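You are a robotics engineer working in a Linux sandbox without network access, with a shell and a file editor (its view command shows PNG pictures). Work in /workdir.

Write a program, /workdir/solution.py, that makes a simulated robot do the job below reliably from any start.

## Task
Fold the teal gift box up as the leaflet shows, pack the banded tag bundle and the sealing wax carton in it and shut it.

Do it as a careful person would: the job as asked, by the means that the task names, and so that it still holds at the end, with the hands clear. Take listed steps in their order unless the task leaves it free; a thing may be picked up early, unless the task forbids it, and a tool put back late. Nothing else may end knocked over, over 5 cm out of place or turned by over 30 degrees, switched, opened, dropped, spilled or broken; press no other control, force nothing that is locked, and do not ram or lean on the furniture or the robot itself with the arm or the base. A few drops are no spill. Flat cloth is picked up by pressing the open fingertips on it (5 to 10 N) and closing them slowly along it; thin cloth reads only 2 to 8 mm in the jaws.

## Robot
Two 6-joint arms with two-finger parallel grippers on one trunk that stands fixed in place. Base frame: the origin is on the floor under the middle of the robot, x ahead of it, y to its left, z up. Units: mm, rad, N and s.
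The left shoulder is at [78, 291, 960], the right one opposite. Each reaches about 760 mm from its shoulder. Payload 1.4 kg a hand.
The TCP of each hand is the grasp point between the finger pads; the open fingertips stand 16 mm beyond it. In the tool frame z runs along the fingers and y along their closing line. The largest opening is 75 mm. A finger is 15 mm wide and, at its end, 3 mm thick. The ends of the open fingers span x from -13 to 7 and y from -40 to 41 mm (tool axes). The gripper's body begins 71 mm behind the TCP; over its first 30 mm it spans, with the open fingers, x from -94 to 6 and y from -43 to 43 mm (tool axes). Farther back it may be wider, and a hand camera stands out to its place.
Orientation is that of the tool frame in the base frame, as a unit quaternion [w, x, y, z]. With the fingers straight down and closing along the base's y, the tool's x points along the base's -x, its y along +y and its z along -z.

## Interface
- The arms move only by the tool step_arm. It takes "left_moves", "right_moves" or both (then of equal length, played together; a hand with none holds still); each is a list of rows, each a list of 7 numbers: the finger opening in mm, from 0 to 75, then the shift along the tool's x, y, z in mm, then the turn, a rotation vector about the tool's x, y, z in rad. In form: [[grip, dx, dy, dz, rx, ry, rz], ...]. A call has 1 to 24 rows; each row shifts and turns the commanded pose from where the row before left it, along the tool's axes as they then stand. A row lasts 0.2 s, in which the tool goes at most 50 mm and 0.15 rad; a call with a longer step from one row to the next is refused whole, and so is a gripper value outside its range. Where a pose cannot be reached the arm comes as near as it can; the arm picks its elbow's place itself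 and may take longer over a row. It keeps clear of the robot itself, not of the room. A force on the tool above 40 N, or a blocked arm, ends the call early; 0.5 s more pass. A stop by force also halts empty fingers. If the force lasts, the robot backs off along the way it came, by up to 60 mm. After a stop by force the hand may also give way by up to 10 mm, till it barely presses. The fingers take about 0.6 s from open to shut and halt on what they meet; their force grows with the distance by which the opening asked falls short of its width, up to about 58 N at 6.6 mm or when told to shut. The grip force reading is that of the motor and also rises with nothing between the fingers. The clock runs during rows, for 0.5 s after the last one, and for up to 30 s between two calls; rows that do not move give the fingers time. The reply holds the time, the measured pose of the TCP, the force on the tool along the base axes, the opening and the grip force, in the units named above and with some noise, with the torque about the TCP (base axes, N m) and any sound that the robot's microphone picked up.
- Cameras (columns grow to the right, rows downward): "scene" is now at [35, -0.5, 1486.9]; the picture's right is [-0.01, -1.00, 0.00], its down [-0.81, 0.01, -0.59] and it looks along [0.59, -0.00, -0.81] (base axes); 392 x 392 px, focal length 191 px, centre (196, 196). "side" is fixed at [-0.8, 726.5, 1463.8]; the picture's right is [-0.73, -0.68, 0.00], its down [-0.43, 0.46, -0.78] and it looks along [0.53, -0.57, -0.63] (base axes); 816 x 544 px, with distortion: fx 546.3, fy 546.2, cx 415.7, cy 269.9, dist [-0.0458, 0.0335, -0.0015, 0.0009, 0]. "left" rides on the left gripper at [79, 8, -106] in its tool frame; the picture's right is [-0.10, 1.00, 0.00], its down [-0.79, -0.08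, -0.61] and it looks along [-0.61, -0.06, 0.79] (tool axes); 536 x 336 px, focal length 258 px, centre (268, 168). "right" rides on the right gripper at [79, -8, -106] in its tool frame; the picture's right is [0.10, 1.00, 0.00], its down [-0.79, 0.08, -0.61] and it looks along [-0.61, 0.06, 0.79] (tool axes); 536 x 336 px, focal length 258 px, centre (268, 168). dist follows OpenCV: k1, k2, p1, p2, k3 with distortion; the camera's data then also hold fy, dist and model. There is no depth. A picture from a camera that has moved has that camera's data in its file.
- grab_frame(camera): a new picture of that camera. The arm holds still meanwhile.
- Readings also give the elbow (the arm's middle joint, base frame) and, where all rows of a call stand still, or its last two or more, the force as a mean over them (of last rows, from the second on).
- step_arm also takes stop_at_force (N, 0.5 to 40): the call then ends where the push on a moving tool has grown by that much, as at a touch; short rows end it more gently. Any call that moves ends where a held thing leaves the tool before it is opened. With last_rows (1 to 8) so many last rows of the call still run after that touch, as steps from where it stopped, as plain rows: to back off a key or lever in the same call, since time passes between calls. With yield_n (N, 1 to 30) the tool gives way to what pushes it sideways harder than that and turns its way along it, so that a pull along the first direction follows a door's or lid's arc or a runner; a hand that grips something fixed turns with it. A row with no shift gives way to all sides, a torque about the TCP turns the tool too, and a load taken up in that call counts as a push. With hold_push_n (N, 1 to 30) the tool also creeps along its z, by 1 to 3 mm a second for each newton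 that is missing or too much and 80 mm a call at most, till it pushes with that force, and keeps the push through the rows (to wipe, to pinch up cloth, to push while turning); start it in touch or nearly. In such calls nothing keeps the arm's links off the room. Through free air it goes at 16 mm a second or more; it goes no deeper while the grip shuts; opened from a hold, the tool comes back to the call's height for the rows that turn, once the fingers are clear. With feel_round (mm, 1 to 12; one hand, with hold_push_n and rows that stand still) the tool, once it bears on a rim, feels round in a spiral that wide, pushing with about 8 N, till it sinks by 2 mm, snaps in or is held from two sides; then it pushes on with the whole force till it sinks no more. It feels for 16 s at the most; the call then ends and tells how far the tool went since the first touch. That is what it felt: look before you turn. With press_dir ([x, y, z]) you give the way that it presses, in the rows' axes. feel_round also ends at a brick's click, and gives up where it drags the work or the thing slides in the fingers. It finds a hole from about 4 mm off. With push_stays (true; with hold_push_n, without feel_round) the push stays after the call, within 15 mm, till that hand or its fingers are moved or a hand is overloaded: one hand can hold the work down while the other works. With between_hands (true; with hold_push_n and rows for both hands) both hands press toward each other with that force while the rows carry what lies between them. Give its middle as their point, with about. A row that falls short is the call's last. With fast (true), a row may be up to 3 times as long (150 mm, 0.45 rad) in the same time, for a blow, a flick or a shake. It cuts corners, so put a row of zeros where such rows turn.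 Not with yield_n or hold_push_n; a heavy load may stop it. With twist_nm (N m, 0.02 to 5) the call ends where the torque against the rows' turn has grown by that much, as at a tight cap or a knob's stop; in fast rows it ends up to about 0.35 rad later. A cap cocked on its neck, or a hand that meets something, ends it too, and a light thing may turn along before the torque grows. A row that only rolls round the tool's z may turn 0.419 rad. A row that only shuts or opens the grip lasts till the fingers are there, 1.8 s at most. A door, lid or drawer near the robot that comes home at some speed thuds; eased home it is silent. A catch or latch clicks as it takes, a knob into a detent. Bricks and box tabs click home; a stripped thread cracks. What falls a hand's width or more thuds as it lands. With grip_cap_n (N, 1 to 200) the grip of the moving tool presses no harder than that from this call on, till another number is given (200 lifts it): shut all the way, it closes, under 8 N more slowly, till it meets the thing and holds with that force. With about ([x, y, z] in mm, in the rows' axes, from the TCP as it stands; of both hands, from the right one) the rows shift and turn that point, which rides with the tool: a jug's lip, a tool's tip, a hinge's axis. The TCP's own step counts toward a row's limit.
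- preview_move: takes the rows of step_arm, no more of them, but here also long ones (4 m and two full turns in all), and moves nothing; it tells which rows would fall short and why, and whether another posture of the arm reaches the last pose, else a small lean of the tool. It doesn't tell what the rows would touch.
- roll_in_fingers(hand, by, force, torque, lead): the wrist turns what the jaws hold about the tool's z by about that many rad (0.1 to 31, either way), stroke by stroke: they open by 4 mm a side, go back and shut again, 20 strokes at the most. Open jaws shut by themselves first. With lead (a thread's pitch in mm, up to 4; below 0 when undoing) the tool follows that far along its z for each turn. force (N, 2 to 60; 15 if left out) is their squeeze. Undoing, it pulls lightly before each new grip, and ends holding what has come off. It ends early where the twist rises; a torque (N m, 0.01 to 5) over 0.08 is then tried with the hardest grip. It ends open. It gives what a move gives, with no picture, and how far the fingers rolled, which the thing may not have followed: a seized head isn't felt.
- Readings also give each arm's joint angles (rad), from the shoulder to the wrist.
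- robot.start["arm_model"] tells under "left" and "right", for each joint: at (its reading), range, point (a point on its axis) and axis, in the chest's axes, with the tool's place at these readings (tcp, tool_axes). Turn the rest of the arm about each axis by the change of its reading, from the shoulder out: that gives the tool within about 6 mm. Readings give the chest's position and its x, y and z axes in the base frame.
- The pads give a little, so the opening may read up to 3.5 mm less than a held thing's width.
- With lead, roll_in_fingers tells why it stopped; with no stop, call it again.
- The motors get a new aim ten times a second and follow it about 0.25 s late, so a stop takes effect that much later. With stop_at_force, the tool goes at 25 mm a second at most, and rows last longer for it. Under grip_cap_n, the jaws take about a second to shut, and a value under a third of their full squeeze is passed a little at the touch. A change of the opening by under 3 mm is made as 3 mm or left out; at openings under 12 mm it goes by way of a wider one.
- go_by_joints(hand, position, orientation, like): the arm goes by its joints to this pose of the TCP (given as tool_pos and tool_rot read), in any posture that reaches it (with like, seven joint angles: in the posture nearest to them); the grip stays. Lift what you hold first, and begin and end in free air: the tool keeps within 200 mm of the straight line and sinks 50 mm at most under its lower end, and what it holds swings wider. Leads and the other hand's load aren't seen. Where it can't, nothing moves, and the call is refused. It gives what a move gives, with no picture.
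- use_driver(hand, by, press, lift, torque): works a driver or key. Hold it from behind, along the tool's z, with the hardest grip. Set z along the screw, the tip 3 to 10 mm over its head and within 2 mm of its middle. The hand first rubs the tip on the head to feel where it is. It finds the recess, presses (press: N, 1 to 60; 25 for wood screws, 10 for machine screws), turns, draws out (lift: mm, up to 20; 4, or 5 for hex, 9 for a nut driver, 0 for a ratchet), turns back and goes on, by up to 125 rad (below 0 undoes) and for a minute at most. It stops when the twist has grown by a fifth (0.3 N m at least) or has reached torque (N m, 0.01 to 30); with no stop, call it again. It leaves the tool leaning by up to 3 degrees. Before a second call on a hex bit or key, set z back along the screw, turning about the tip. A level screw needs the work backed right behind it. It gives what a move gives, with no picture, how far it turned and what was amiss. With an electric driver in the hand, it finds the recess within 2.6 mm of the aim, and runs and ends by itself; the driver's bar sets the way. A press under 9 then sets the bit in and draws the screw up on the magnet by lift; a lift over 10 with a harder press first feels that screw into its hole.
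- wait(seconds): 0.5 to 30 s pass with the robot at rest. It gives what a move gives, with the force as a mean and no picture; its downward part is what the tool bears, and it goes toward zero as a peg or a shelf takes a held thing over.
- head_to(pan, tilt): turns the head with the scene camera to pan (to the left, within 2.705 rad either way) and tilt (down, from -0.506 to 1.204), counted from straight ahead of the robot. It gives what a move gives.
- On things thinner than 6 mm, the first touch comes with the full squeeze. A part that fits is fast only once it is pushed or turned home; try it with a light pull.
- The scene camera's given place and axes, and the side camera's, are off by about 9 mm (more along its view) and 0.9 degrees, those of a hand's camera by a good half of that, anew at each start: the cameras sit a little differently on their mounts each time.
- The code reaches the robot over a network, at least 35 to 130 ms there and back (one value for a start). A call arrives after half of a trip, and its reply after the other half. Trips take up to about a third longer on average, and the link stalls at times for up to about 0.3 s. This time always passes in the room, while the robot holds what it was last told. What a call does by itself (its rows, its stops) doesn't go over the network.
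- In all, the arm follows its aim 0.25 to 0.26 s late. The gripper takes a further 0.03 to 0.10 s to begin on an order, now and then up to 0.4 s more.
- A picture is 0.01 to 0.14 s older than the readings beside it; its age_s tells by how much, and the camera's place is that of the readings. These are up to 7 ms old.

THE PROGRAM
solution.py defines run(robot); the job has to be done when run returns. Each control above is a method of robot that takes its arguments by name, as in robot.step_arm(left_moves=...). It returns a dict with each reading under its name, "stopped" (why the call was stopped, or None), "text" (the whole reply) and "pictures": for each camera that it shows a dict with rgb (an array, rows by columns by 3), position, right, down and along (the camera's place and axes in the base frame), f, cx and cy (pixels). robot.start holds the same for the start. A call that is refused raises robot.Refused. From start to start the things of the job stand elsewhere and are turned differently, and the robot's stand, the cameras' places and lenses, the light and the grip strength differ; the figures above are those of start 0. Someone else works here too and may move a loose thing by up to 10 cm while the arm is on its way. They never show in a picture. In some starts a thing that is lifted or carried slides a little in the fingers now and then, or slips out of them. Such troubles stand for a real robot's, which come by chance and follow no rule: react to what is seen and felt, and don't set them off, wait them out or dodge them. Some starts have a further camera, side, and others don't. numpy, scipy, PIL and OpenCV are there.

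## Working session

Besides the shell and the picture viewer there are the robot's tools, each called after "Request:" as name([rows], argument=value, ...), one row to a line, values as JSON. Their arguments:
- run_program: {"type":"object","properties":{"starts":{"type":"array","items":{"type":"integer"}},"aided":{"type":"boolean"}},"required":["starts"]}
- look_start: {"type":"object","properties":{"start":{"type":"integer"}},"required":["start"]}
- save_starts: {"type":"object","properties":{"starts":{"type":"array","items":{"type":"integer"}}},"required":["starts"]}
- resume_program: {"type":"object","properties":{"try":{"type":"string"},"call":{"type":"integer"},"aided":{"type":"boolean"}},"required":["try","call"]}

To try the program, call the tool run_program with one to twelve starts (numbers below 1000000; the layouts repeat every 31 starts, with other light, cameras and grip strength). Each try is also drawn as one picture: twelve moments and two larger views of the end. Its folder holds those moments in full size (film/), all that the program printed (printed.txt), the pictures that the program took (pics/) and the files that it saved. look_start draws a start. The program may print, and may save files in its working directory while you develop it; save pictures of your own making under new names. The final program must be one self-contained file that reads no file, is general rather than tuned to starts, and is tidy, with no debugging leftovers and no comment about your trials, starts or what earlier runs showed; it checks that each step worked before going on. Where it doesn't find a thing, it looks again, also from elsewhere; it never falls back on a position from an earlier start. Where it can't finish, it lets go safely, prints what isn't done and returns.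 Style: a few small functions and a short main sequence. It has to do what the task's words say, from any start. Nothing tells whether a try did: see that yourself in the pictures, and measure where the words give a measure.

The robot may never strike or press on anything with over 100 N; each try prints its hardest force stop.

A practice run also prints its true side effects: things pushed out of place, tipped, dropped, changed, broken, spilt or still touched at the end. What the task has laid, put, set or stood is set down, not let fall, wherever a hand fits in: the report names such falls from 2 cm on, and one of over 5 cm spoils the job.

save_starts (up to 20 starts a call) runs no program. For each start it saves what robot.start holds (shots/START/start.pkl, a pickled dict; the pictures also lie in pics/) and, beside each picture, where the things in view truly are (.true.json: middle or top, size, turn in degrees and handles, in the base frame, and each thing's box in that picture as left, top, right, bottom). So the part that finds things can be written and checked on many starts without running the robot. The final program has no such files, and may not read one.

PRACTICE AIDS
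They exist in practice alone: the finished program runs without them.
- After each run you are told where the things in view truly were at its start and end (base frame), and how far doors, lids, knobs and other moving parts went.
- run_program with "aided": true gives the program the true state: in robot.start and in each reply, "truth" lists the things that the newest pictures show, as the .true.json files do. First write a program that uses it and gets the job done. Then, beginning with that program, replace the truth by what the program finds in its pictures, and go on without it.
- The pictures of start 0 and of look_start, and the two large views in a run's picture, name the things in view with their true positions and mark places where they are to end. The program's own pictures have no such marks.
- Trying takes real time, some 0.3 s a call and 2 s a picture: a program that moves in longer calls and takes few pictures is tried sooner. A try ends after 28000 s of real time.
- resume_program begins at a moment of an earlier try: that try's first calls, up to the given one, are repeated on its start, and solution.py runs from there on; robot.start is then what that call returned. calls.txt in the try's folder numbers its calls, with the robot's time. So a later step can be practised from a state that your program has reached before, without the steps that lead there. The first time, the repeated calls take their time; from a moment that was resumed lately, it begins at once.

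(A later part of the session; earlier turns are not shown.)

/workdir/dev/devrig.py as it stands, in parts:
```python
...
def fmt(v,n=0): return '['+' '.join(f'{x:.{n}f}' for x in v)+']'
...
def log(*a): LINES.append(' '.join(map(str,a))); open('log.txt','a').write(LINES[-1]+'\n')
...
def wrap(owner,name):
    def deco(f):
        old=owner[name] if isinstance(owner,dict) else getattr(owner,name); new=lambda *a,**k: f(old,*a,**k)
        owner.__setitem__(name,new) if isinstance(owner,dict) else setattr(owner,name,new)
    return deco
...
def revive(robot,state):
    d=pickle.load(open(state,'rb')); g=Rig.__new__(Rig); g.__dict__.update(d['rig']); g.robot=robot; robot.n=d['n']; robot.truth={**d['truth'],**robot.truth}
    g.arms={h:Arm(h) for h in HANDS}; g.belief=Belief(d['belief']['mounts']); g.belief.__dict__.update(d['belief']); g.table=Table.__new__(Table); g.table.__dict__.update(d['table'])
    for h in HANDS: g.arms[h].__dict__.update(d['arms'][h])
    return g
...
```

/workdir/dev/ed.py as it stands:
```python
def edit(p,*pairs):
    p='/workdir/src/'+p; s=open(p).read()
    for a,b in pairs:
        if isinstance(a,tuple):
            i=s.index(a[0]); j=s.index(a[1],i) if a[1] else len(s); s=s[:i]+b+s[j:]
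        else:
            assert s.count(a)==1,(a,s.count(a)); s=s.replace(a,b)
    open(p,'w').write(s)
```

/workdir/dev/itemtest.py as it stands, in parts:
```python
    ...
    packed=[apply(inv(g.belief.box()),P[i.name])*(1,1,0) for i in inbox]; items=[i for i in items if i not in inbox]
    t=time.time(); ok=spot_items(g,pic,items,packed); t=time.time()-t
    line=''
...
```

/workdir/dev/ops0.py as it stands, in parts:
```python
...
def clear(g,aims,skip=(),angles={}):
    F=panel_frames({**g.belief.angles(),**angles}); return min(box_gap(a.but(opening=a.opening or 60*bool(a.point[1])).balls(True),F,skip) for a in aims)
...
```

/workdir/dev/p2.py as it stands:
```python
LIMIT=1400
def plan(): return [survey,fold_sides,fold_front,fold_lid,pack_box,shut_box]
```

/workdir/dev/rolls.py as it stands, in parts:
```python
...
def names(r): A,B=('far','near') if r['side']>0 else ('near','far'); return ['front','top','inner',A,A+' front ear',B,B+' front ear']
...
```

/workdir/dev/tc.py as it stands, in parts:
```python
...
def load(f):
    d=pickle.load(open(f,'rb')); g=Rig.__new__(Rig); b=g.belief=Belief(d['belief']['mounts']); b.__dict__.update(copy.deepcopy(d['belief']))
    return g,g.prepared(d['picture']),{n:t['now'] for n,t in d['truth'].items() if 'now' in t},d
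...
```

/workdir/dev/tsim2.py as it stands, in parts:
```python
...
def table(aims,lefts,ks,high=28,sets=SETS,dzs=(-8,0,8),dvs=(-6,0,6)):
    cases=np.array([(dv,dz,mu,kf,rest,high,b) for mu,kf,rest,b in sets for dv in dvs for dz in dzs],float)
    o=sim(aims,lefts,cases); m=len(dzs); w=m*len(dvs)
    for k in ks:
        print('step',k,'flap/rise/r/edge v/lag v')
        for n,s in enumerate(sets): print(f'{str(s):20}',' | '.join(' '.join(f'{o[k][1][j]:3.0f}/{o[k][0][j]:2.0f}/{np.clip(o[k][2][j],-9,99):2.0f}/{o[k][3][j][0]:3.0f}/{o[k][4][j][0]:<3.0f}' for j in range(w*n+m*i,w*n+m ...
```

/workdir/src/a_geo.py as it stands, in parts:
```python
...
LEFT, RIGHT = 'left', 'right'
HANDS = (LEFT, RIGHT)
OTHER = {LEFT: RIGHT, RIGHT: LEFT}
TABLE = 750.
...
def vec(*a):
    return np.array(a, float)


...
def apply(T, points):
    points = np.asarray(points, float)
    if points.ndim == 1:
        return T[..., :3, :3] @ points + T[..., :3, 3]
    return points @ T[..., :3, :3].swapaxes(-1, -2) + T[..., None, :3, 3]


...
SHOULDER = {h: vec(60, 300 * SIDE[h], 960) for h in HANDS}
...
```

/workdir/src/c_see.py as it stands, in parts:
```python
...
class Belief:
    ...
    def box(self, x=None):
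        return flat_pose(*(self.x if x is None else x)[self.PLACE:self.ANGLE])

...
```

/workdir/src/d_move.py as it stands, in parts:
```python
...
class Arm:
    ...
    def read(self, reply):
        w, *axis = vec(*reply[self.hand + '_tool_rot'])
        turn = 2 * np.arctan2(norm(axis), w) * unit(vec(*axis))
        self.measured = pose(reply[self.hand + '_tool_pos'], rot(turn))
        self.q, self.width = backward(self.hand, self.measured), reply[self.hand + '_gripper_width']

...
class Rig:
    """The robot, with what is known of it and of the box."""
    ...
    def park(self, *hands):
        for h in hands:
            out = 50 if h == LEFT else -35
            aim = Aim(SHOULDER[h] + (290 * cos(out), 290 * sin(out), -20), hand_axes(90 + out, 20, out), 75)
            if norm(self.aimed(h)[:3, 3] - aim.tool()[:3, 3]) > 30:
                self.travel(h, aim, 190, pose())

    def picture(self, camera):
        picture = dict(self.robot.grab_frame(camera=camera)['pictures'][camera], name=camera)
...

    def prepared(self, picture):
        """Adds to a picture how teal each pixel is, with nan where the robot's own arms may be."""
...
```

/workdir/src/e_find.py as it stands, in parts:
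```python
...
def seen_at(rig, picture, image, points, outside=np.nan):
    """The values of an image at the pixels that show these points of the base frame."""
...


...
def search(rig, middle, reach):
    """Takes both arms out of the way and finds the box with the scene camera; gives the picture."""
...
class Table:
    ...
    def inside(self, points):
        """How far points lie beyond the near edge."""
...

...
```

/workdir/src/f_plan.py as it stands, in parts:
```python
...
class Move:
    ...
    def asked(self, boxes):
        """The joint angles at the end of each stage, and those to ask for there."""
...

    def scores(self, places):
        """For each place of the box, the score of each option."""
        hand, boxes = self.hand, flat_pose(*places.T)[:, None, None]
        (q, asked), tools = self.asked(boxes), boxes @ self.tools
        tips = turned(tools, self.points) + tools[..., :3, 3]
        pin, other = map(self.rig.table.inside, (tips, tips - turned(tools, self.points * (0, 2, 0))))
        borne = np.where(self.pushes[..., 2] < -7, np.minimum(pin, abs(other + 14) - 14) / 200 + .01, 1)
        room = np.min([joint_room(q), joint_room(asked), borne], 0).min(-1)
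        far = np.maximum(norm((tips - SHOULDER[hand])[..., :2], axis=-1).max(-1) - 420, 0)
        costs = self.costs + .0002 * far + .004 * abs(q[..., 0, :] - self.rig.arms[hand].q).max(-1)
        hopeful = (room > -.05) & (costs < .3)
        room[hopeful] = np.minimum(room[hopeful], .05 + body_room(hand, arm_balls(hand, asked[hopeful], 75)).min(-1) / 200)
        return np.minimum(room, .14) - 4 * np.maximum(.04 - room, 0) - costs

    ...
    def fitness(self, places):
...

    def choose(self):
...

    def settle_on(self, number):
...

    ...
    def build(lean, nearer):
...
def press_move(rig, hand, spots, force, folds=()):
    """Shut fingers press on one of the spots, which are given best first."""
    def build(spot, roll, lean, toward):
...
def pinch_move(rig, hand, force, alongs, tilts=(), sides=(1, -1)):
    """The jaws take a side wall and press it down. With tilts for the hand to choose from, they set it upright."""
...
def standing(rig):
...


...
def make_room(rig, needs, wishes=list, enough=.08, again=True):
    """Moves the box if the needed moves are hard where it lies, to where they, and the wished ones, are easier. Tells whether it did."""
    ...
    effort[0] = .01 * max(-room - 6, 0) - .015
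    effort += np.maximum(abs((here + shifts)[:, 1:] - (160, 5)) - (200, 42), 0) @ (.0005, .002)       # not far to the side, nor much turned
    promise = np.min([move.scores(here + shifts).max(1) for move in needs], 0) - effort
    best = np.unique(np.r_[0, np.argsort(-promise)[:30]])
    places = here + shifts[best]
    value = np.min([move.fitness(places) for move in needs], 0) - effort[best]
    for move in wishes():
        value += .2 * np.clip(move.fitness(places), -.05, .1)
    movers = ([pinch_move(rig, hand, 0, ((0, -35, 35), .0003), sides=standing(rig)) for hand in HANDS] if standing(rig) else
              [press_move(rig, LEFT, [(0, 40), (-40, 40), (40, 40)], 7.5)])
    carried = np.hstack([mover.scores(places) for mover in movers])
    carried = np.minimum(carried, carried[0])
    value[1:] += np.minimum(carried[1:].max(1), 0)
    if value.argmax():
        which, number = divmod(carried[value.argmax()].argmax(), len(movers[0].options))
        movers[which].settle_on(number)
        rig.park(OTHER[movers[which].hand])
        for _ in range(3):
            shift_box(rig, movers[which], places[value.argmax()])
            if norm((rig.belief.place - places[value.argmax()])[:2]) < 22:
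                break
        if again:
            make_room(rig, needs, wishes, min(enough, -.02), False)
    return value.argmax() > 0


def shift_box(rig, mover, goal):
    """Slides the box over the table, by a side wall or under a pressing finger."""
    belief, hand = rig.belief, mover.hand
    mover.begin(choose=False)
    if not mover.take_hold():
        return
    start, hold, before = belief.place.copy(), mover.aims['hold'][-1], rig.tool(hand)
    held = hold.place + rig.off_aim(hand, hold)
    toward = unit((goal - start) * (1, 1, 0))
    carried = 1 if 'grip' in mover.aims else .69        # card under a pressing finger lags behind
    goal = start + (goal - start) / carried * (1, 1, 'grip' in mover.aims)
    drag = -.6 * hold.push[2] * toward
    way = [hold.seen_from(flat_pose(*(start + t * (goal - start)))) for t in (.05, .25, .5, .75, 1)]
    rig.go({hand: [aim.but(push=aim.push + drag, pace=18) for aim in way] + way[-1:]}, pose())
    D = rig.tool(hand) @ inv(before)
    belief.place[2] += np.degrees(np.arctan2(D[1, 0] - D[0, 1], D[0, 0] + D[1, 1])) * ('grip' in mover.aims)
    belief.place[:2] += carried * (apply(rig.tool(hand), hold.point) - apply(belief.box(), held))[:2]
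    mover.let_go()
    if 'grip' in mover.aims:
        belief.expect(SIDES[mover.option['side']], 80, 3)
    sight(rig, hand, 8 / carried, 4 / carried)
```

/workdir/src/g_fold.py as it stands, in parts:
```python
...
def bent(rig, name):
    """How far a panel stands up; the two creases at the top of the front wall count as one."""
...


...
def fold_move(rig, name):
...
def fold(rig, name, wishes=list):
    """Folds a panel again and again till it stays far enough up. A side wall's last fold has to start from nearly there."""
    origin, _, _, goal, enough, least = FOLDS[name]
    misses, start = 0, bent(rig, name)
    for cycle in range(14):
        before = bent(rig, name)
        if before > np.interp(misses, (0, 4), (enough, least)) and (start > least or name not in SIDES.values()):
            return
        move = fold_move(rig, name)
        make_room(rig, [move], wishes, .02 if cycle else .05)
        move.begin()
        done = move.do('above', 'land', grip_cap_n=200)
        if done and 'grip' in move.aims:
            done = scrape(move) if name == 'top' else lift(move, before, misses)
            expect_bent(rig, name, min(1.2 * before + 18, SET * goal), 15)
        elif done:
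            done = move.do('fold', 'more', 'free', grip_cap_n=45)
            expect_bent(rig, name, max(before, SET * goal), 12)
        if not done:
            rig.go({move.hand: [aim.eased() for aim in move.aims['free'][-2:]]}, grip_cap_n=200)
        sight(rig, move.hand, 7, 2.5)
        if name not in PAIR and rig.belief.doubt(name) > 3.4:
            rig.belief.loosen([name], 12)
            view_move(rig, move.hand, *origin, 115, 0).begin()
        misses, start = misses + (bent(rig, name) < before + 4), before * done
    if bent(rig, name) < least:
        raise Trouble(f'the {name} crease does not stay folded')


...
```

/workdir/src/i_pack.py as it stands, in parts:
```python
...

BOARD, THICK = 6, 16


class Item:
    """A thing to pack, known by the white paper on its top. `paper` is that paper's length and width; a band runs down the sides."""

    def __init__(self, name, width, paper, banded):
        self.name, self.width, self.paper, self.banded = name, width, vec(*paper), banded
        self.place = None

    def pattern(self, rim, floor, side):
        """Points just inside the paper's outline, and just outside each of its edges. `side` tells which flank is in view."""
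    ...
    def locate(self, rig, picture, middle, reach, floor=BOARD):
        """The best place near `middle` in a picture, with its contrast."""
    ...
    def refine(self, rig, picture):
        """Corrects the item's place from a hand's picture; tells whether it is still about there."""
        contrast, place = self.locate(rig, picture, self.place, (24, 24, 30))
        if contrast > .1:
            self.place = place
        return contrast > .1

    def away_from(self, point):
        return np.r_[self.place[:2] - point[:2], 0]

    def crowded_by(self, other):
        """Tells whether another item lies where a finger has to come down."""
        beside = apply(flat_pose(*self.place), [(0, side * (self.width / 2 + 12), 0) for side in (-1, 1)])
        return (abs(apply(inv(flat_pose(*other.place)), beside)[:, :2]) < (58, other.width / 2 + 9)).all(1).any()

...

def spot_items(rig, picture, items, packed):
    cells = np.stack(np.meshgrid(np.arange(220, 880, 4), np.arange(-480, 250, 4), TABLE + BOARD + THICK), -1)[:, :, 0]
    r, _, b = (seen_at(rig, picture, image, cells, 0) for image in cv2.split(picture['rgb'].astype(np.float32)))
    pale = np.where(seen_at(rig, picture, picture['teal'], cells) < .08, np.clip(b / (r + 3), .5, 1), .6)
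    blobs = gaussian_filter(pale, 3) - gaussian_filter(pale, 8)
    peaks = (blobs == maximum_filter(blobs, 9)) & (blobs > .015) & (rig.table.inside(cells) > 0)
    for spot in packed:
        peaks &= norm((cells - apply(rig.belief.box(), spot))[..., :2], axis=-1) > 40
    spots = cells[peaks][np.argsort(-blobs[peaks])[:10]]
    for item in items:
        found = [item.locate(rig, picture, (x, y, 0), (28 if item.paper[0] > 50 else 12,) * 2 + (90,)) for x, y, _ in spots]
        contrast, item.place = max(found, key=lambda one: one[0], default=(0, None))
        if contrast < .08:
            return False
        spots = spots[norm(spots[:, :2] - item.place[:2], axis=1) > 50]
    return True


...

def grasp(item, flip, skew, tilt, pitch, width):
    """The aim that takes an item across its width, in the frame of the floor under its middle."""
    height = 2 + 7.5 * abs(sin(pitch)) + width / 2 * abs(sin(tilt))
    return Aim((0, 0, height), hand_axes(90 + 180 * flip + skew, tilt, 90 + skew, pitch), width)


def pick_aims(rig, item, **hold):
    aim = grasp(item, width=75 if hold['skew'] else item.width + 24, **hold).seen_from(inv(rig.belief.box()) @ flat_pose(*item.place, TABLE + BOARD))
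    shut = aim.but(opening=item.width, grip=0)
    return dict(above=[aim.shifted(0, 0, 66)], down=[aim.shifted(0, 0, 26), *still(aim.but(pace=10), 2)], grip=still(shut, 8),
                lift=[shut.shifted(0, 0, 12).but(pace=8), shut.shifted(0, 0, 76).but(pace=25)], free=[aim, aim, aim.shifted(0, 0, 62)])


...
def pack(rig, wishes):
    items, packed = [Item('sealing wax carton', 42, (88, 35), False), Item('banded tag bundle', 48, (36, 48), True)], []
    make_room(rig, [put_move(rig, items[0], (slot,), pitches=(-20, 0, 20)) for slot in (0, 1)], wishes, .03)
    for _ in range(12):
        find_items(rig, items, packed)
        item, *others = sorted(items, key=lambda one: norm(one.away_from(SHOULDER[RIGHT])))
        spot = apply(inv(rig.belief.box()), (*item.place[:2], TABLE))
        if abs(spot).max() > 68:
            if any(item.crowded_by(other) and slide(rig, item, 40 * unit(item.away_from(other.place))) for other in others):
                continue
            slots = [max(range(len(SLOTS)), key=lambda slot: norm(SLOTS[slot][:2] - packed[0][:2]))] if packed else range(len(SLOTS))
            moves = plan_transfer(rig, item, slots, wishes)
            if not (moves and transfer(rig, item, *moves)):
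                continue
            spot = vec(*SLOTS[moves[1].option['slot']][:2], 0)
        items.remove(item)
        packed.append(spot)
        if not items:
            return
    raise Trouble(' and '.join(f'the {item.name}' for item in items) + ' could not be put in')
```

```bash
cd /workdir; grep -o "bundle c[0-9.]* e[0-9]*" /tmp/it0.txt | awk '{c=substr($2,2); e=substr($3,2); if(e+0<36) print c}' | sort -n | awk '{a[NR]=$1} END{print "bundle",NR,a[1],a[3],a[int(NR/10)],a[int(NR/2)],a[NR]}'; grep -o "carton c[0-9.]* e[0-9]*" /tmp/it0.txt | awk '{c=substr($2,2); e=substr($3,2); if(e+0<36) print c}' | sort -n | awk '{a[NR]=$1} END{print "carton",NR,a[1],a[3],a[int(NR/10)],a[int(NR/2)],a[NR]}'; grep " S " /tmp/it0.txt | grep -o " in[0-9-]*" | sed 's/ in//' | sort -n | sed -n '1,4p;$p' | tr '\n' ' '; grep -o " r[0-9]*" /tmp/it0.txt | sed 's/ r//' | sort -n | sed -n '1,2p;$p' | tr '\n' ' '; grep -v " S " /tmp/it0.txt | grep -o " in[0-9-]*" | sed 's/ in//' | sort -n | head -8 | tr '\n' ' '; grep "068_start5:" /tmp/it0.txt; awk '/^== pack/,/MARK pack/' runs/068_start5/log.txt | grep -E "locate|SHIFT|slide|UNREACH|MARK" | cut -c1-150
```

```text
bundle 158 0.11 0.11 0.12 0.14 0.24
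carton 160 0.12 0.12 0.14 0.18 0.28
74 74 74 74 390 267 268 716 69 69 69 69 74 74 109 109 068_start5:30 S  1.5s  carton c0.15 e11 r403 in178 bundle c0.13 e17 r360 in109
068_start5:488   1.8s  carton c0.16 e9 r403 in178 bundle c0.13 e16 r360 in109
068_start5:499   1.0s  carton c0.02 e264 WRONG [403 66 -18] c0.11 r403 in178
068_start5:506   1.0s  carton c0.16 e9 r403 in178
475 943s SHIFT [406 118 -11] -> [376 78 -11] 
491 967s locate bundle r 0.25 [382 -112 52] true[375 -126 764 -130] 
504 983s locate bundle r 0.32 [378 43 -10] true[372 35 761 168] 
509 992s locate carton r 0.31 [452 -185 44] true[449 -194 764 -137] 
521 1007s locate carton r 0.34 [393 116 -11] true[396 108 761 168] 
521 1007s MARK pack 
```

```bash
cd /workdir; cat > /tmp/e1.py <<'EOF'
exec(open('/workdir/dev/ed.py').read())
edit('i_pack.py',
("        self.place = None\n", "        self.place, self.board, self.misses = None, None, []\n"),
("""        if contrast > .1:
            self.place = place
        return contrast > .1
""", """        if contrast > .1:
            self.place = place
        else:
            self.misses.append(self.place)
        return contrast > .1

    def doubt(self, place):
        \"\"\"What speaks against a place: it is far from where the first item was found, or a close look has shown nothing there.\"\"\"
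        far = 0 if self.board is None else norm((place - self.board)[:2])
        return np.clip(.0004 * (far - 130), 0, .06) + .04 * sum(norm((place - miss)[:2]) < 45 for miss in self.misses)
"""),
("""    peaks = (blobs == maximum_filter(blobs, 9)) & (blobs > .015) & (rig.table.inside(cells) > 0)
""", """    peaks = (blobs == maximum_filter(blobs, 9)) & (blobs > .015)
    peaks &= (rig.table.inside(cells) > 25) & (norm((cells - SHOULDER[RIGHT])[..., :2], axis=-1) < 800)
"""),
("""        contrast, item.place = max(found, key=lambda one: one[0], default=(0, None))
        if contrast < .08:
            return False
""", """        found = [(contrast - item.doubt(place), place) for contrast, place in found if contrast > .08]
        if not found:
            return False
        item.place = max(found, key=lambda one: one[0])[1]
        for other in items:
            other.board = item.place if other.board is None else other.board
"""),
("for _ in range(12):\n        find_items", "for _ in range(16):\n        find_items"),
)
EOF
python3 /tmp/e1.py; cat > dev/itemtest2.py <<'EOF'
import os,sys,glob; os.environ['OMP_NUM_THREADS']='1'; os.chdir('/tmp')
exec(''.join(open(f).read() for f in sorted(glob.glob('/workdir/src/[a-y]_*.py')))+open('/workdir/dev/devrig.py').read().split("@wrap(Fit,'solve')")[0])
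class R: truth={}
S=pickle.load(open('/tmp/itemset.pkl','rb'))[int(sys.argv[1])::2]
old=Item.locate; F=[]
def loc(s,*a): r=old(s,*a); F.append((s.name,*r)); return r
Item.locate=loc
for s in S:
    if len(s['truth'])<2: continue
    g=revive(R(),s['state']); first=pickle.load(open(s['state'],'rb'))['truth']; g.belief.__dict__.update(s['belief']); pic=g.prepared(dict(s['pic']))
    items=[Item('sealing wax carton', 42, (88, 35), False), Item('banded tag bundle', 48, (36, 48), True)]
    P={i.name:vec(*s['truth'][i.name]['centre']) for i in items}
    inbox=[i for i in items if abs(apply(inv(g.belief.box()),P[i.name])[:2]).max()<75]
    packed=[apply(inv(g.belief.box()),P[i.name])*(1,1,0) for i in inbox]; items=[i for i in items if i not in inbox]
    if inbox:
        for i in items: i.board=vec(*first['sealing wax carton']['centre'])
    F.clear(); ok=spot_items(g,pic,items,packed); line=''
    for i in items:
        own=[(c-i.doubt(p),c,norm(p[:2]-P[i.name][:2])) for n,c,p in F if n==i.name]
        good=max([o for o in own if o[2]<35],default=(0,0,0)); bad=max([o for o in own if o[2]>=35 and o[1]>.08],default=(-1,0,0))
        line+=f' {i.name.split()[-1]} {good[1]:.2f}'+(f' rival {bad[1]:.2f} at{bad[2]:.0f} margin {good[0]-bad[0]:.2f}' if bad[0]>-1 else '')
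    print(s['tag'],'S'*s['survey'],'' if ok else 'FAIL',line,flush=True)
EOF
(python3 dev/itemtest2.py 0 > /tmp/it1.txt & python3 dev/itemtest2.py 1 > /tmp/it2.txt; wait); cat /tmp/it1.txt /tmp/it2.txt | grep -E "FAIL|margin (-|0.0[0-4])" | sort; cat /tmp/it1.txt /tmp/it2.txt | wc -l
```

```text
051_start25:31 S   carton 0.14 rival 0.10 at113 margin 0.04 bundle 0.12 rival 0.09 at300 margin 0.08
052_start25:31 S   carton 0.14 rival 0.10 at113 margin 0.04 bundle 0.12 rival 0.09 at300 margin 0.09
052_start27:30 S   carton 0.16 rival 0.11 at82 margin 0.05 bundle 0.14 rival 0.10 at175 margin 0.04
058_start25:31 S   carton 0.14 rival 0.10 at113 margin 0.04 bundle 0.12 rival 0.09 at300 margin 0.09
058_start27:30 S   carton 0.17 rival 0.11 at81 margin 0.06 bundle 0.14 rival 0.10 at175 margin 0.04
059_start16:30 S   carton 0.12 rival 0.09 at116 margin 0.03 bundle 0.13
059_start25:31 S   carton 0.14 rival 0.10 at113 margin 0.04 bundle 0.12 rival 0.09 at300 margin 0.08
060_start25:31 S   carton 0.14 rival 0.10 at113 margin 0.04 bundle 0.12 rival 0.09 at300 margin 0.08
060_start27:30 S   carton 0.17 rival 0.11 at81 margin 0.06 bundle 0.14 rival 0.10 at175 margin 0.04
061_start27:30 S   carton 0.16 rival 0.11 at81 margin 0.06 bundle 0.14 rival 0.10 at175 margin 0.04
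065_start11:528    bundle 0.00 rival 0.21 at178 margin -0.20
065_start11:532    bundle 0.00 rival 0.23 at121 margin -0.23
065_start11:536    bundle 0.00 rival 0.24 at79 margin -0.24
065_start14:467    carton 0.00 rival 0.17 at64 margin -0.17 bundle 0.13 rival 0.09 at329 margin 0.09
065_start27:30 S   carton 0.17 rival 0.11 at81 margin 0.06 bundle 0.14 rival 0.10 at175 margin 0.04
065_start27:590    bundle 0.00 rival 0.14 at54 margin -0.14
066_start14:16 S   carton 0.20 rival 0.11 at103 margin 0.09 bundle 0.13 rival 0.09 at181 margin 0.04
066_start27:15 S   carton 0.17 rival 0.11 at82 margin 0.06 bundle 0.14 rival 0.10 at174 margin 0.04
068_start16:30 S   carton 0.13 rival 0.09 at116 margin 0.03 bundle 0.13 rival 0.09 at217 margin 0.05
068_start16:421    carton 0.12 rival 0.10 at112 margin 0.03 bundle 0.14
068_start5:499    carton 0.00 rival 0.11 at264 margin -0.06
188
```

```bash
cd /workdir; cat > /tmp/e1.py <<'EOF'
exec(open('/workdir/dev/ed.py').read())
edit('i_pack.py',
("        self.place, self.board, self.misses = None, None, []\n", "        self.place, self.first_place, self.misses = None, None, []\n"),
(("    def doubt(self, place):","    def away_from"), """    def doubt(self, place):
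        \"\"\"What speaks against a place: it is far from where the item was first seen, or a close look has shown nothing there.\"\"\"
        return remoteness(place, place if self.first_place is None else self.first_place) + .04 * sum(apart(place, miss) < 45 for miss in self.misses)

"""),
("class Item:", """def apart(a, b):
    return norm(a[:2] - b[:2])


def remoteness(a, b):
    return np.clip(.0004 * (apart(a, b) - 130), 0, .06)


class Item:"""),
(("def spot_items","SLOTS = "), """def pale_spots(rig, picture, packed):
    cells = np.stack(np.meshgrid(np.arange(220, 880, 4), np.arange(-480, 250, 4), TABLE + BOARD + THICK), -1)[:, :, 0]
    r, _, b = (seen_at(rig, picture, image, cells, 0) for image in cv2.split(picture['rgb'].astype(np.float32)))
    pale = np.where(seen_at(rig, picture, picture['teal'], cells) < .08, np.clip(b / (r + 3), .5, 1), .6)
    blobs = gaussian_filter(pale, 3) - gaussian_filter(pale, 8)
    peaks = (blobs == maximum_filter(blobs, 9)) & (blobs > .015)
    peaks &= (rig.table.inside(cells) > 25) & (norm((cells - SHOULDER[RIGHT])[..., :2], axis=-1) < 800)
    for spot in packed:
        peaks &= norm((cells - apply(rig.belief.box(), spot))[..., :2], axis=-1) > 40
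    return cells[peaks][np.argsort(-blobs[peaks])[:10]]


def spot_items(rig, picture, items, packed):
    \"\"\"Gives each item its likeliest place; two of them lie side by side rather than far apart.\"\"\"
    spots, choices = pale_spots(rig, picture, packed), []
    for item in items:
        found = [item.locate(rig, picture, (x, y, 0), (28 if item.paper[0] > 50 else 12,) * 2 + (90,)) for x, y, _ in spots]
        choices.append([(place, contrast - item.doubt(place)) for contrast, place in found if contrast > .08])
    ways = [tuple(zip(*way)) for way in product(*choices) if len(way) == 1 or apart(way[0][0], way[1][0]) > 42]
    if ways:
        places, _ = max(ways, key=lambda way: sum(way[1]) - remoteness(way[0][0], way[0][-1]))
        for item, place in zip(items, places):
            item.place, item.first_place = place, place if item.first_place is None else item.first_place
    return bool(ways)


"""),
("norm((rig.belief.place - places[value.argmax()])[:2])","norm((rig.belief.place - places[value.argmax()])[:2])") if False else ("THICK = 6, 16","THICK = 6, 16"),
)
EOF
python3 /tmp/e1.py; sed -i "s/^for s in S:/for s in S[int(os.environ.get('H',0))::2]:/" dev/itemtest.py; sed -i "s/^    t=time.time(); ok=spot_items/    for i in items: i.first_place=vec(*pickle.load(open(s['state'],'rb'))['truth'][i.name]['centre']) if inbox else None\n    t=time.time(); ok=spot_items/" dev/itemtest.py; (H=0 python3 dev/itemtest.py > /tmp/it1.txt & H=1 python3 dev/itemtest.py > /tmp/it2.txt; wait); cat /tmp/it1.txt /tmp/it2.txt | grep -E "FAIL|WRONG" | sort; cat /tmp/it1.txt /tmp/it2.txt | wc -l
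```

```text
065_start11:528   0.7s  bundle c0.02 e178 WRONG [546 -14 -12] c0.21 r386 in69
065_start11:532   0.7s  bundle c0.01 e121 WRONG [499 -46 -10] c0.23 r386 in69
065_start11:536   0.7s  bundle c0.02 e79 WRONG [468 -77 -10] c0.24 r386 in69
065_start14:467   1.8s  carton c0.06 e64 WRONG [660 -157 -94] c0.17 r553 in237 bundle c0.13 e4 r716 in401
065_start27:590   0.8s  bundle c0.04 e54 WRONG [646 -177 -74] c0.14 r547 in238
068_start5:499   0.6s  carton c0.02 e264 WRONG [403 66 -18] c0.11 r403 in178
146
Traceback (most recent call last):
  File "/workdir/dev/itemtest.py", line 13, in <module>
    t=time.time(); ok=spot_items(g,pic,items,packed); t=time.time()-t
                      ~~~~~~~~~~^^^^^^^^^^^^^^^^^^^^
  File "<string>", line 1819, in spot_items
IndexError: tuple index out of range
```

```bash
cd /workdir; grep -nE "SHIFT|stopped|^== |> fold_move|> pinch|> press|UNREACH" runs/068_start14/log.txt | cut -c1-130 | head -70
```

```text
1:== survey
19:== fold inner
20:  > press_move l sp1 ro40 le5 to-35 s0.13 c0.00 pair0.00
21:31 40s SHIFT [492 113 6] -> [432 273 6] 
25:38 55s SHIFT [411 259 -5] -> [432 273 6] 
28:  > fold_move l al0 pi0 fl1 le0 s0.14 c0.00 pair0.14
34:  > fold_move l al0 pi0 fl1 le0 s0.14 c0.00 pair0.14
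40:== fold far
41:  > fold_move l al0 pi0 fl1 le0 s0.03 c0.10 pair0.03
47:  > fold_move l al0 pi0 fl1 le0 s0.04 c0.10 pair0.04
52:  > press_move l sp0 ro80 le5 to-35 s0.13 c0.00 pair0.00
53:70 118s SHIFT [407 278 -8] -> [437 278 -8] 
57:  > fold_move l al0 pi0 fl1 le0 s0.03 c0.10 pair0.03
63:  > fold_move l al0 pi0 fl1 le0 s0.04 c0.10 pair0.04
67:  > fold_move l al0 pi0 fl1 le0 s0.05 c0.09 pair0.05
72:== fold near
73:  > pinch_move l si1 al0 pi20 fl0 ti0 s0.08 c0.04 pair0.00
74:95 173s SHIFT [431 283 -9] -> [491 283 -27] 
80:  > fold_move l al0 pi0 fl0 le15 s0.01 c0.12 pair0.01
87:  > fold_move l al0 pi0 fl0 le15 s0.02 c0.12 pair0.02
92:  > fold_move l al0 pi0 fl0 le15 s0.02 c0.12 pair0.02
97:  > fold_move l al0 pi0 fl0 le15 s0.02 c0.12 pair0.02
102:  > fold_move l al0 pi0 fl0 le15 s0.02 c0.12 pair0.02
105:   !128 stopped: stopped in row 10 (left hand): the force on the tool passed its limit at 40 N (t
108:  > fold_move l al35 pi0 fl0 le15 s0.00 c0.14 pair0.00
114:  > fold_move l al0 pi0 fl1 le0 s0.03 c0.09 pair0.03
117:   !144 stopped: stopped in row 15 (left hand): the force on the tool passed its limit at 44 N (t
121:  > fold_move l al0 pi-20 fl1 le0 s-0.03 c0.13 pair-0.03
124:   UNREACHABLE left -0.02 [0.30 1.32 0.75 1.56 1.99 -1.63]
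125:   !153 stopped: stopped in row 14 (left hand): the force on the tool passed its limit at 43 N (t
131:  > pinch_move l si1 al0 pi0 fl1 ti0 s-0.84 c0.00 pair0.00
132:160 342s SHIFT [591 270 -14] -> [471 270 -32] 
133:   UNREACHABLE left -0.13 [0.04 1.37 0.25 1.54 1.60 1.36]
135:   UNREACHABLE left -0.12 [0.05 1.38 0.25 1.58 1.61 1.36]
137:   UNREACHABLE left -0.12 [0.05 1.45 0.25 1.50 1.61 1.36]
139:   UNREACHABLE left -0.12 [0.05 1.45 0.25 1.50 1.61 1.36]
141:   UNREACHABLE left -0.12 [0.13 1.42 0.25 1.52 1.64 1.13]
142:   UNREACHABLE left -0.12 [0.18 1.38 0.25 1.57 1.64 1.18]
145:170 366s SHIFT [595 267 -14] -> [471 270 -32] 
146:   UNREACHABLE left -0.12 [0.15 1.38 0.25 1.56 1.63 1.20]
148:   UNREACHABLE left -0.12 [0.05 1.44 0.25 1.46 1.60 1.36]
150:   UNREACHABLE left -0.12 [0.05 1.44 0.25 1.46 1.60 1.36]
152:   UNREACHABLE left -0.12 [0.12 1.42 0.25 1.48 1.62 1.12]
153:   UNREACHABLE left -0.12 [0.17 1.37 0.25 1.53 1.62 1.17]
156:177 380s SHIFT [595 267 -14] -> [471 270 -32] 
157:   UNREACHABLE left -0.12 [0.05 1.37 0.25 1.54 1.60 1.36]
159:   UNREACHABLE left -0.12 [0.05 1.44 0.25 1.46 1.60 1.36]
161:   UNREACHABLE left -0.12 [0.05 1.44 0.25 1.46 1.60 1.36]
163:   UNREACHABLE left -0.12 [0.12 1.42 0.25 1.48 1.62 1.12]
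164:   UNREACHABLE left -0.12 [0.17 1.37 0.25 1.53 1.62 1.17]
167:  > pinch_move l si1 al0 pi0 fl1 ti0 s-0.82 c0.00 pair0.00
168:184 395s SHIFT [595 267 -14] -> [475 307 -14] 
169:   UNREACHABLE left -0.12 [0.05 1.37 0.25 1.54 1.60 1.36]
171:   UNREACHABLE left -0.12 [0.05 1.44 0.25 1.46 1.60 1.36]
173:   UNREACHABLE left -0.12 [0.05 1.44 0.25 1.46 1.60 1.36]
175:   UNREACHABLE left -0.12 [-0.02 1.42 0.25 1.49 1.61 1.29]
176:   UNREACHABLE left -0.12 [-0.00 1.37 0.25 1.54 1.61 1.30]
178:190 416s SHIFT [601 301 -14] -> [475 307 -14] 
179:   UNREACHABLE left -0.12 [-0.00 1.37 0.25 1.54 1.61 1.30]
181:   UNREACHABLE left -0.12 [-0.00 1.44 0.25 1.46 1.61 1.31]
183:   UNREACHABLE left -0.12 [-0.00 1.44 0.25 1.46 1.61 1.31]
185:   UNREACHABLE left -0.12 [-0.02 1.42 0.25 1.49 1.61 1.29]
186:   UNREACHABLE left -0.12 [-0.02 1.37 0.25 1.54 1.61 1.30]
188:196 430s SHIFT [603 311 -14] -> [475 307 -14] 
189:   UNREACHABLE left -0.12 [-0.02 1.37 0.25 1.53 1.61 1.30]
191:   UNREACHABLE left -0.12 [-0.02 1.44 0.25 1.45 1.61 1.30]
193:   UNREACHABLE left -0.12 [-0.02 1.44 0.25 1.45 1.61 1.30]
195:   UNREACHABLE left -0.12 [-0.02 1.42 0.25 1.47 1.61 1.29]
196:   UNREACHABLE left -0.12 [-0.02 1.37 0.25 1.52 1.61 1.29]
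198:  > fold_move l al-35 pi-30 fl0 le0 s-1.33 c0.16 pair-1.33
```

```bash
cd /workdir; python3 - <<'EOF'
import pickle,glob,numpy as np
for d in sorted(glob.glob('runs/06[58]_start*')):
    try: L=pickle.load(open(d+'/log.pkl','rb'))
    except Exception: continue
    for i,l in enumerate(L):
        s=l[3].get('stopped')
        if s and 'force' in s and 'left hand' in s: print(d[5:],l[0],np.round(L[i-1][3].get('left_joint angles',[0]),2),s[-75:-30])
EOF
sed -n 1,60p src/d_move.py; grep -n "def joint_room" -A8 src/a_geo.py; grep -n "LIMITS\|RANGE" src/a_geo.py | head
```

```text
065_start11 102 [-0.08  1.02  0.    1.16  0.98  1.59  1.76] adings are from after the stop); the commande
065_start14 131 [-0.07  0.61  0.    1.92  0.61  1.63  1.04] adings are from after the stop); the commande
065_start23 109 [-0.1   0.78  0.    1.83  0.58  1.03  1.62] adings are from after the stop); the commande
065_start6 106 [-0.16  0.36  0.    2.39  0.36  1.58  1.  ] adings are from after the stop); the commande
065_start6 115 [-0.12  0.37  0.    2.36  0.39  1.59  1.04] adings are from after the stop); the commande
068_start14 128 [-0.17  0.64  0.    1.9   0.55  1.59  0.92] adings are from after the stop); the commande
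068_start14 144 [ 0.11  0.59  0.    1.95  0.59  1.61 -1.9 ] adings are from after the stop); the commande
068_start14 153 [ 0.28  0.71  0.    1.86  0.54  1.94 -1.67] adings are from after the stop); the commande
068_start14 208 [0.08 0.86 0.   1.46 0.74 2.09 1.37] adings are from after the stop); the commande
068_start14 262 [0.08 0.87 0.   1.42 0.76 2.09 1.39] adings are from after the stop); the commande
068_start14 285 [0] adings are from after the stop); the commande
068_start14 298 [0.03 1.34 0.   0.48 1.27 1.6  1.44] adings are from after the stop); the commande
068_start15 78 [0.23 0.57 0.   2.02 0.54 1.56 1.76] adings are from after the stop); the commande
068_start15 513 [0] adings are from after the stop); the commande
068_start16 108 [-0.18  0.52  0.    2.09  0.59  1.62  0.75] adings are from after the stop); the commande
068_start17 356 [0.02 0.75 0.   1.7  0.96 1.57 1.54] adings are from after the stop); the commande
068_start5 187 [0.7  0.7  0.   1.75 0.63 1.5  0.41] adings are from after the stop); the commande
068_start6 56 [0.17 0.69 0.   1.8  0.64 1.6  1.59] adings are from after the stop); the commande
068_start9 35 [0] adings are from after the stop); the commande
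068_start9 42 [0] adings are from after the stop); the commande


# ---------------------------------------------------------------- moving

APART = 45          # mm that the arms keep between them


class Aim:
    """A point of the tool at a place, with the tool's axes, its opening and the force it pushes with.

    `pace` is in mm a row. `grip` is the opening to ask for where the jaws are to press on something.
    """

    def __init__(self, place, axes, opening, point=FINGERTIPS, push=(0, 0, 0), pace=40, grip=None):
        self.place, self.axes, self.opening, self.grip = vec(*place), axes, opening, grip
        self.point, self.push, self.pace = vec(*point), vec(*push), pace

    def tool(self):
        return pose(self.place - self.axes @ self.point, self.axes)

    def order(self):
        return self.opening if self.grip is None else self.grip

    def balls(self, coarse=False):
        return moved(self.tool(), hand_balls(round(self.opening), coarse))

    def but(self, **changes):
        return Aim(**{**vars(self), **changes})

    def shifted(self, *by):
        return self.but(place=self.place + by)

    def eased(self, *by):
        """The same without a push, and perhaps shifted."""
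        return self.but(place=self.place + (by or 0), push=(0, 0, 0), pace=30)

    def seen_from(self, frame):
        return self.but(place=apply(frame, self.place), axes=frame[:3, :3] @ self.axes, push=frame[:3, :3] @ self.push)


def still(aim, rows):
    """Keeps an aim up for some rows, stirring a little against the joints' friction."""
    return [aim.shifted(0, 0, .3 * (i % 2)) for i in range(rows)]


def landing(aim):
    """Comes down on a spot without a push, which would lead the soft arm astray in the air, and presses only then."""
    touch = aim.eased(0, 0, -3).but(pace=5)
    return [aim.eased(0, 0, 9), touch, touch.shifted(0, 0, -.3), aim.but(push=aim.push * min(1, 5 / norm(aim.push))), aim]


class Arm:
    """Turns wanted joint angles into rows, allowing for the joints' friction and give."""

    def __init__(self, hand):
        self.hand, self.slack, self.bias = hand, np.zeros(6), np.zeros(6)

    def read(self, reply):
        w, *axis = vec(*reply[self.hand + '_tool_rot'])
        turn = 2 * np.arctan2(norm(axis), w) * unit(vec(*axis))
134:def joint_room(q):
135-    """How far (rad) the joints are from their stops and the arm from being stretched out."""
136-    return np.minimum(np.minimum(q - LOW, HIGH - q).min(-1), (q[..., 2] - .5) / 2)
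137-
138-
139-def turned(T, vectors):
140-    return (T[..., :3, :3] @ np.asarray(vectors, float)[..., None])[..., 0]
141-
142-
```

```bash
cd /workdir; cat > /tmp/e2.py <<'EOF'
exec(open('/workdir/dev/ed.py').read())
edit('f_plan.py',
("""        costs = self.costs + .0002 * far + .004""", """        strain = ((self.pushes[..., 2] < -19) * (q[..., 3] > 1.2) * np.maximum(1.3 - q[..., 2], 0)).max(-1)      # pressing hard with a long arm
        costs = self.costs + .0002 * far + .3 * strain + .004"""),
(("    movers = ([pinch_move","def shift_box"), """    movers = [press_move(rig, LEFT, [(0, 40), (-40, 40), (40, 40)], 7.5)]
    carried = movers[0].scores(places)
    if standing(rig):                   # a wall gives the better hold, and the only one that turns the box
        movers += [pinch_move(rig, hand, 0, ((0, -35, 35), .0003), sides=standing(rig)) for hand in HANDS]
        carried = np.hstack([carried - .22 - .01 * abs(shifts[best, 2:]), *(mover.scores(places) for mover in movers[1:])])
    carried = np.minimum(carried, carried[0])
    value[1:] += np.where(carried[1:].max(1) < -.4, -np.inf, np.minimum(carried[1:].max(1), 0))
    if value.argmax():
        mover, number = [(one, k) for one in movers for k in range(len(one.options))][carried[value.argmax()].argmax()]
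        mover.settle_on(number)
        rig.park(OTHER[mover.hand])
        for _ in range(3):
            shift_box(rig, mover, places[value.argmax()])
            if norm((rig.belief.place - places[value.argmax()])[:2]) < 22:
                break
        if again:
            make_room(rig, needs, wishes, min(enough, -.02), False)
    return value.argmax() > 0


"""))
edit('g_fold.py',
("    misses, start = 0, bent(rig, name)\n    for cycle in range(14):", "    misses, start, done = 0, bent(rig, name), False\n    for _ in range(14):"),
("make_room(rig, [move], wishes, .02 if cycle else .05)", "make_room(rig, [move], wishes, .02 if done else .05)"))
EOF
python3 /tmp/e2.py; bash dev/b.sh dev/p2.py
cat > /tmp/g7.py <<'EOF'
import os,sys; os.environ['OMP_NUM_THREADS']='1'; os.chdir('/tmp')
import glob
exec(''.join(open(f).read() for f in sorted(glob.glob('/workdir/src/[a-y]_*.py')))+open('/workdir/dev/devrig.py').read().split("@wrap(Fit,'solve')")[0])
class R: truth={}
def shift_box(rig,mover,goal): print('   shift',mover.build.__qualname__[:10],mover.hand,mover.option,fmt(rig.belief.place),fmt(goal)); rig.belief.place[:]=goal
Rig.park=lambda *a:None
import re
for d in sorted(glob.glob('/workdir/runs/068_start*')):
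    m=re.search(r'(\d+) \d+s MARK fold[^\n]*\n== fold (near|far)',open(d+'/log.txt').read().split('== fold far' if open(d+'/log.txt').read().find('== fold far')<open(d+'/log.txt').read().find('== fold near') else '== fold near',1)[1])
    g=revive(R(),f'{d}/state{m.group(1)}.pkl'); name=m.group(2)
    mv=fold_move(g,name); print(d[-11:],name,fmt(g.belief.place),f'{mv.fitness(g.belief.place[None])[0]:.2f}'); make_room(g,[mv],list,.05); mv.choose(); print('      ->',mv.option,f'{mv.score:.2f}',fmt(mv.asked(g.belief.box())[0][mv.number][-2],2))
    if d.endswith('14'):
        g.belief.place[:]=(595,267,-14); make_room(g,[mv],list,.05)
EOF
(python3 dev/fake.py 3 > /tmp/fk.txt 2>&1 &) ; timeout 100 python3 /tmp/g7.py
```

```text
built
068_start10 near [366 235 -26] -0.00
   shift pinch_move left {'side': 1, 'along': 0, 'pitch': 0, 'flip': 1, 'tilt': 0} [366 235 -26] [396 315 -26]
      -> {'along': 0, 'pitch': 0, 'flip': 0, 'less': 0} 0.04 [-0.11 0.91 1.56 1.30 1.97 1.11]
068_start12 near [407 188 8] -0.07
   shift pinch_move left {'side': 1, 'along': 0, 'pitch': 0, 'flip': 0, 'tilt': 0} [407 188 8] [437 268 44]
      -> {'along': 0, 'pitch': 0, 'flip': 1, 'less': 0} 0.04 [0.13 1.02 1.30 1.36 1.02 -0.81]
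068_start14 near [431 283 -9] -0.08
   shift pinch_move left {'side': 1, 'along': 0, 'pitch': 20, 'flip': 0, 'tilt': 0} [431 283 -9] [491 283 -27]
      -> {'along': 0, 'pitch': 0, 'flip': 0, 'less': 15} 0.01 [-0.05 0.98 1.29 1.26 1.84 1.10]
   shift press_move left {'spot': 1, 'roll': 80, 'lean': 5, 'toward': 0} [595 267 -14] [505 267 -14]
068_start15 far [445 328 -18] 0.02
      -> {'along': 0, 'pitch': 0, 'flip': 0, 'less': 0} 0.02 [0.01 0.61 2.25 -0.48 1.36 -1.76]
068_start16 near [375 286 14] -0.43
   shift pinch_move left {'side': 1, 'along': 0, 'pitch': 0, 'flip': 1, 'tilt': 0} [375 286 14] [405 286 -40]
      -> {'along': 0, 'pitch': 0, 'flip': 0, 'less': 0} 0.04 [-0.01 0.94 1.51 1.34 2.03 1.07]
068_start17 far [435 304 -20] 0.03
      -> {'along': 0, 'pitch': 0, 'flip': 0, 'less': 0} 0.03 [0.11 0.58 2.29 -0.51 1.39 -1.78]
/068_start2 near [390 128 19] -0.32
   shift pinch_move left {'side': 1, 'along': 0, 'pitch': 0, 'flip': 0, 'tilt': 0} [390 128 19] [420 208 37]
      -> {'along': 0, 'pitch': 0, 'flip': 1, 'less': 0} 0.04 [0.31 1.00 1.36 1.30 1.02 -0.76]
/068_start4 near [361 216 7] -0.33
   shift pinch_move left {'side': 1, 'along': 0, 'pitch': -10, 'flip': 1, 'tilt': 0} [361 216 7] [451 216 7]
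      -> {'along': 0, 'pitch': 0, 'flip': 0, 'less': 8} 0.03 [0.09 0.92 1.51 1.36 1.43 1.74]
/068_start5 far [410 330 37] 0.04
      -> {'along': 0, 'pitch': 0, 'flip': 0, 'less': 0} 0.04 [0.07 0.61 2.17 -0.31 2.04 -0.99]
/068_start6 near [418 260 -10] 0.01
   shift pinch_move left {'side': 1, 'along': 0, 'pitch': 0, 'flip': 1, 'tilt': 0} [418 260 -10] [418 300 -28]
      -> {'along': 0, 'pitch': 0, 'flip': 0, 'less': 0} 0.04 [-0.05 0.98 1.42 1.39 1.97 1.18]
/068_start7 near [380 298 32] 0.02
   shift pinch_move left {'side': 1, 'along': 0, 'pitch': 0, 'flip': 0, 'tilt': 0} [380 298 32] [410 298 32]
      -> {'along': 0, 'pitch': 0, 'flip': 1, 'less': 0} 0.04 [0.08 0.95 1.48 1.30 1.20 -0.96]
/068_start9 far [362 125 21] 0.04
      -> {'along': 0, 'pitch': 0, 'flip': 0, 'less': 0} 0.04 [0.65 0.65 2.03 -0.03 2.19 -0.63]
```

```bash
cd /workdir; cat src/[a-y]_*.py > /tmp/final.py; python3 - <<'EOF'
import ast,re
s=open('/tmp/final.py').read(); t=ast.parse(s); names=set()
for n in ast.walk(t):
    if isinstance(n,(ast.FunctionDef,ast.ClassDef)): names.add(n.name)
    if isinstance(n,(ast.Import,ast.ImportFrom)): names|={a.asname or a.name for a in n.names}
    if isinstance(n,ast.Name) and isinstance(n.ctx,ast.Store): names.add(n.id)
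    if isinstance(n,ast.Attribute) and isinstance(n.ctx,ast.Store): names.add(n.attr)
print([n for n in names if len(re.findall(r'\b'+n+r'\b',s))<2])
for f in ast.walk(t):
    if isinstance(f,ast.FunctionDef):
        loads={n.id for n in ast.walk(f) if isinstance(n,ast.Name) and isinstance(n.ctx,ast.Load)}
        st={n.id for n in ast.walk(f) if isinstance(n,ast.Name) and isinstance(n.ctx,ast.Store)}|{a.arg for a in f.args.args}
        u=st-loads-{'_','self'}
        if u: print(f.name,u)
print(re.findall(r'.*(?:open\(|truth|pickle|print).*',s))
EOF
sleep 45; cat /tmp/fk.txt; grep -E "MARK|TROUBLE|Error" /tmp/fake_start3/log.txt | cut -c1-60 | tail -5; head -20 /tmp/final.py
```

```text
[]
grasp {'item'}
['def see_front_open(rig, move, sides):', "    see_front_open(rig, move, {'near': 75, 'far': 75})", "    see_front_open(rig, move, {'far': 82, 'near': 77})", "            print(f'Stopped: {trouble}. Not done:', '; '.join(name for name, _ in STEPS[done:]) + '.')", "        print('The box is folded, packed and shut.')"]
TROUBLE the lid does not stay shut
real 102 sim 1033
442 913s MARK lift_lid 
458 942s MARK lower_lid 
470 972s MARK lift_lid 
486 1002s MARK lower_lid 
498 1031s TROUBLE the lid does not stay shut 
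"""Fold the teal mailer box, pack the tag bundle and the wax carton in it, and shut it.

Lengths are in mm, angles in degrees unless they are joint angles or rotation vectors.
The box's frame lies on the table under the middle of its base: u (x) runs from the near
side to the far side, v (y) from the front wall to the lid, z up.
"""
from contextlib import suppress
from functools import lru_cache
from itertools import product

import cv2
import numpy as np
from numpy.linalg import inv, norm
from scipy.ndimage import binary_opening, distance_transform_edt, gaussian_filter, map_coordinates, maximum_filter

LEFT, RIGHT = 'left', 'right'
HANDS = (LEFT, RIGHT)
OTHER = {LEFT: RIGHT, RIGHT: LEFT}
TABLE = 750.
```

```bash
cd /workdir; sed -i 's/def grasp(item, flip/def grasp(flip/; s/grasp(item, width=/grasp(width=/' src/i_pack.py; grep -n "grasp(" src/*.py | cut -c1-120; cat src/[a-y]_*.py > solution.py; python3 -c "import solution; print('ok')"; cp -r src old/src_069
```

```text
src/i_pack.py:109:def grasp(flip, skew, tilt, pitch, width):
src/i_pack.py:116:    aim = grasp(width=75 if hold['skew'] else item.width + 24, **hold).seen_from(inv(rig.belief.box())
src/i_pack.py:124:    aim = grasp(width=item.width, **{**hold, 'flip': 0, 'skew': 0}).seen_from(flat_pose(u, v, heading 
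ok
```

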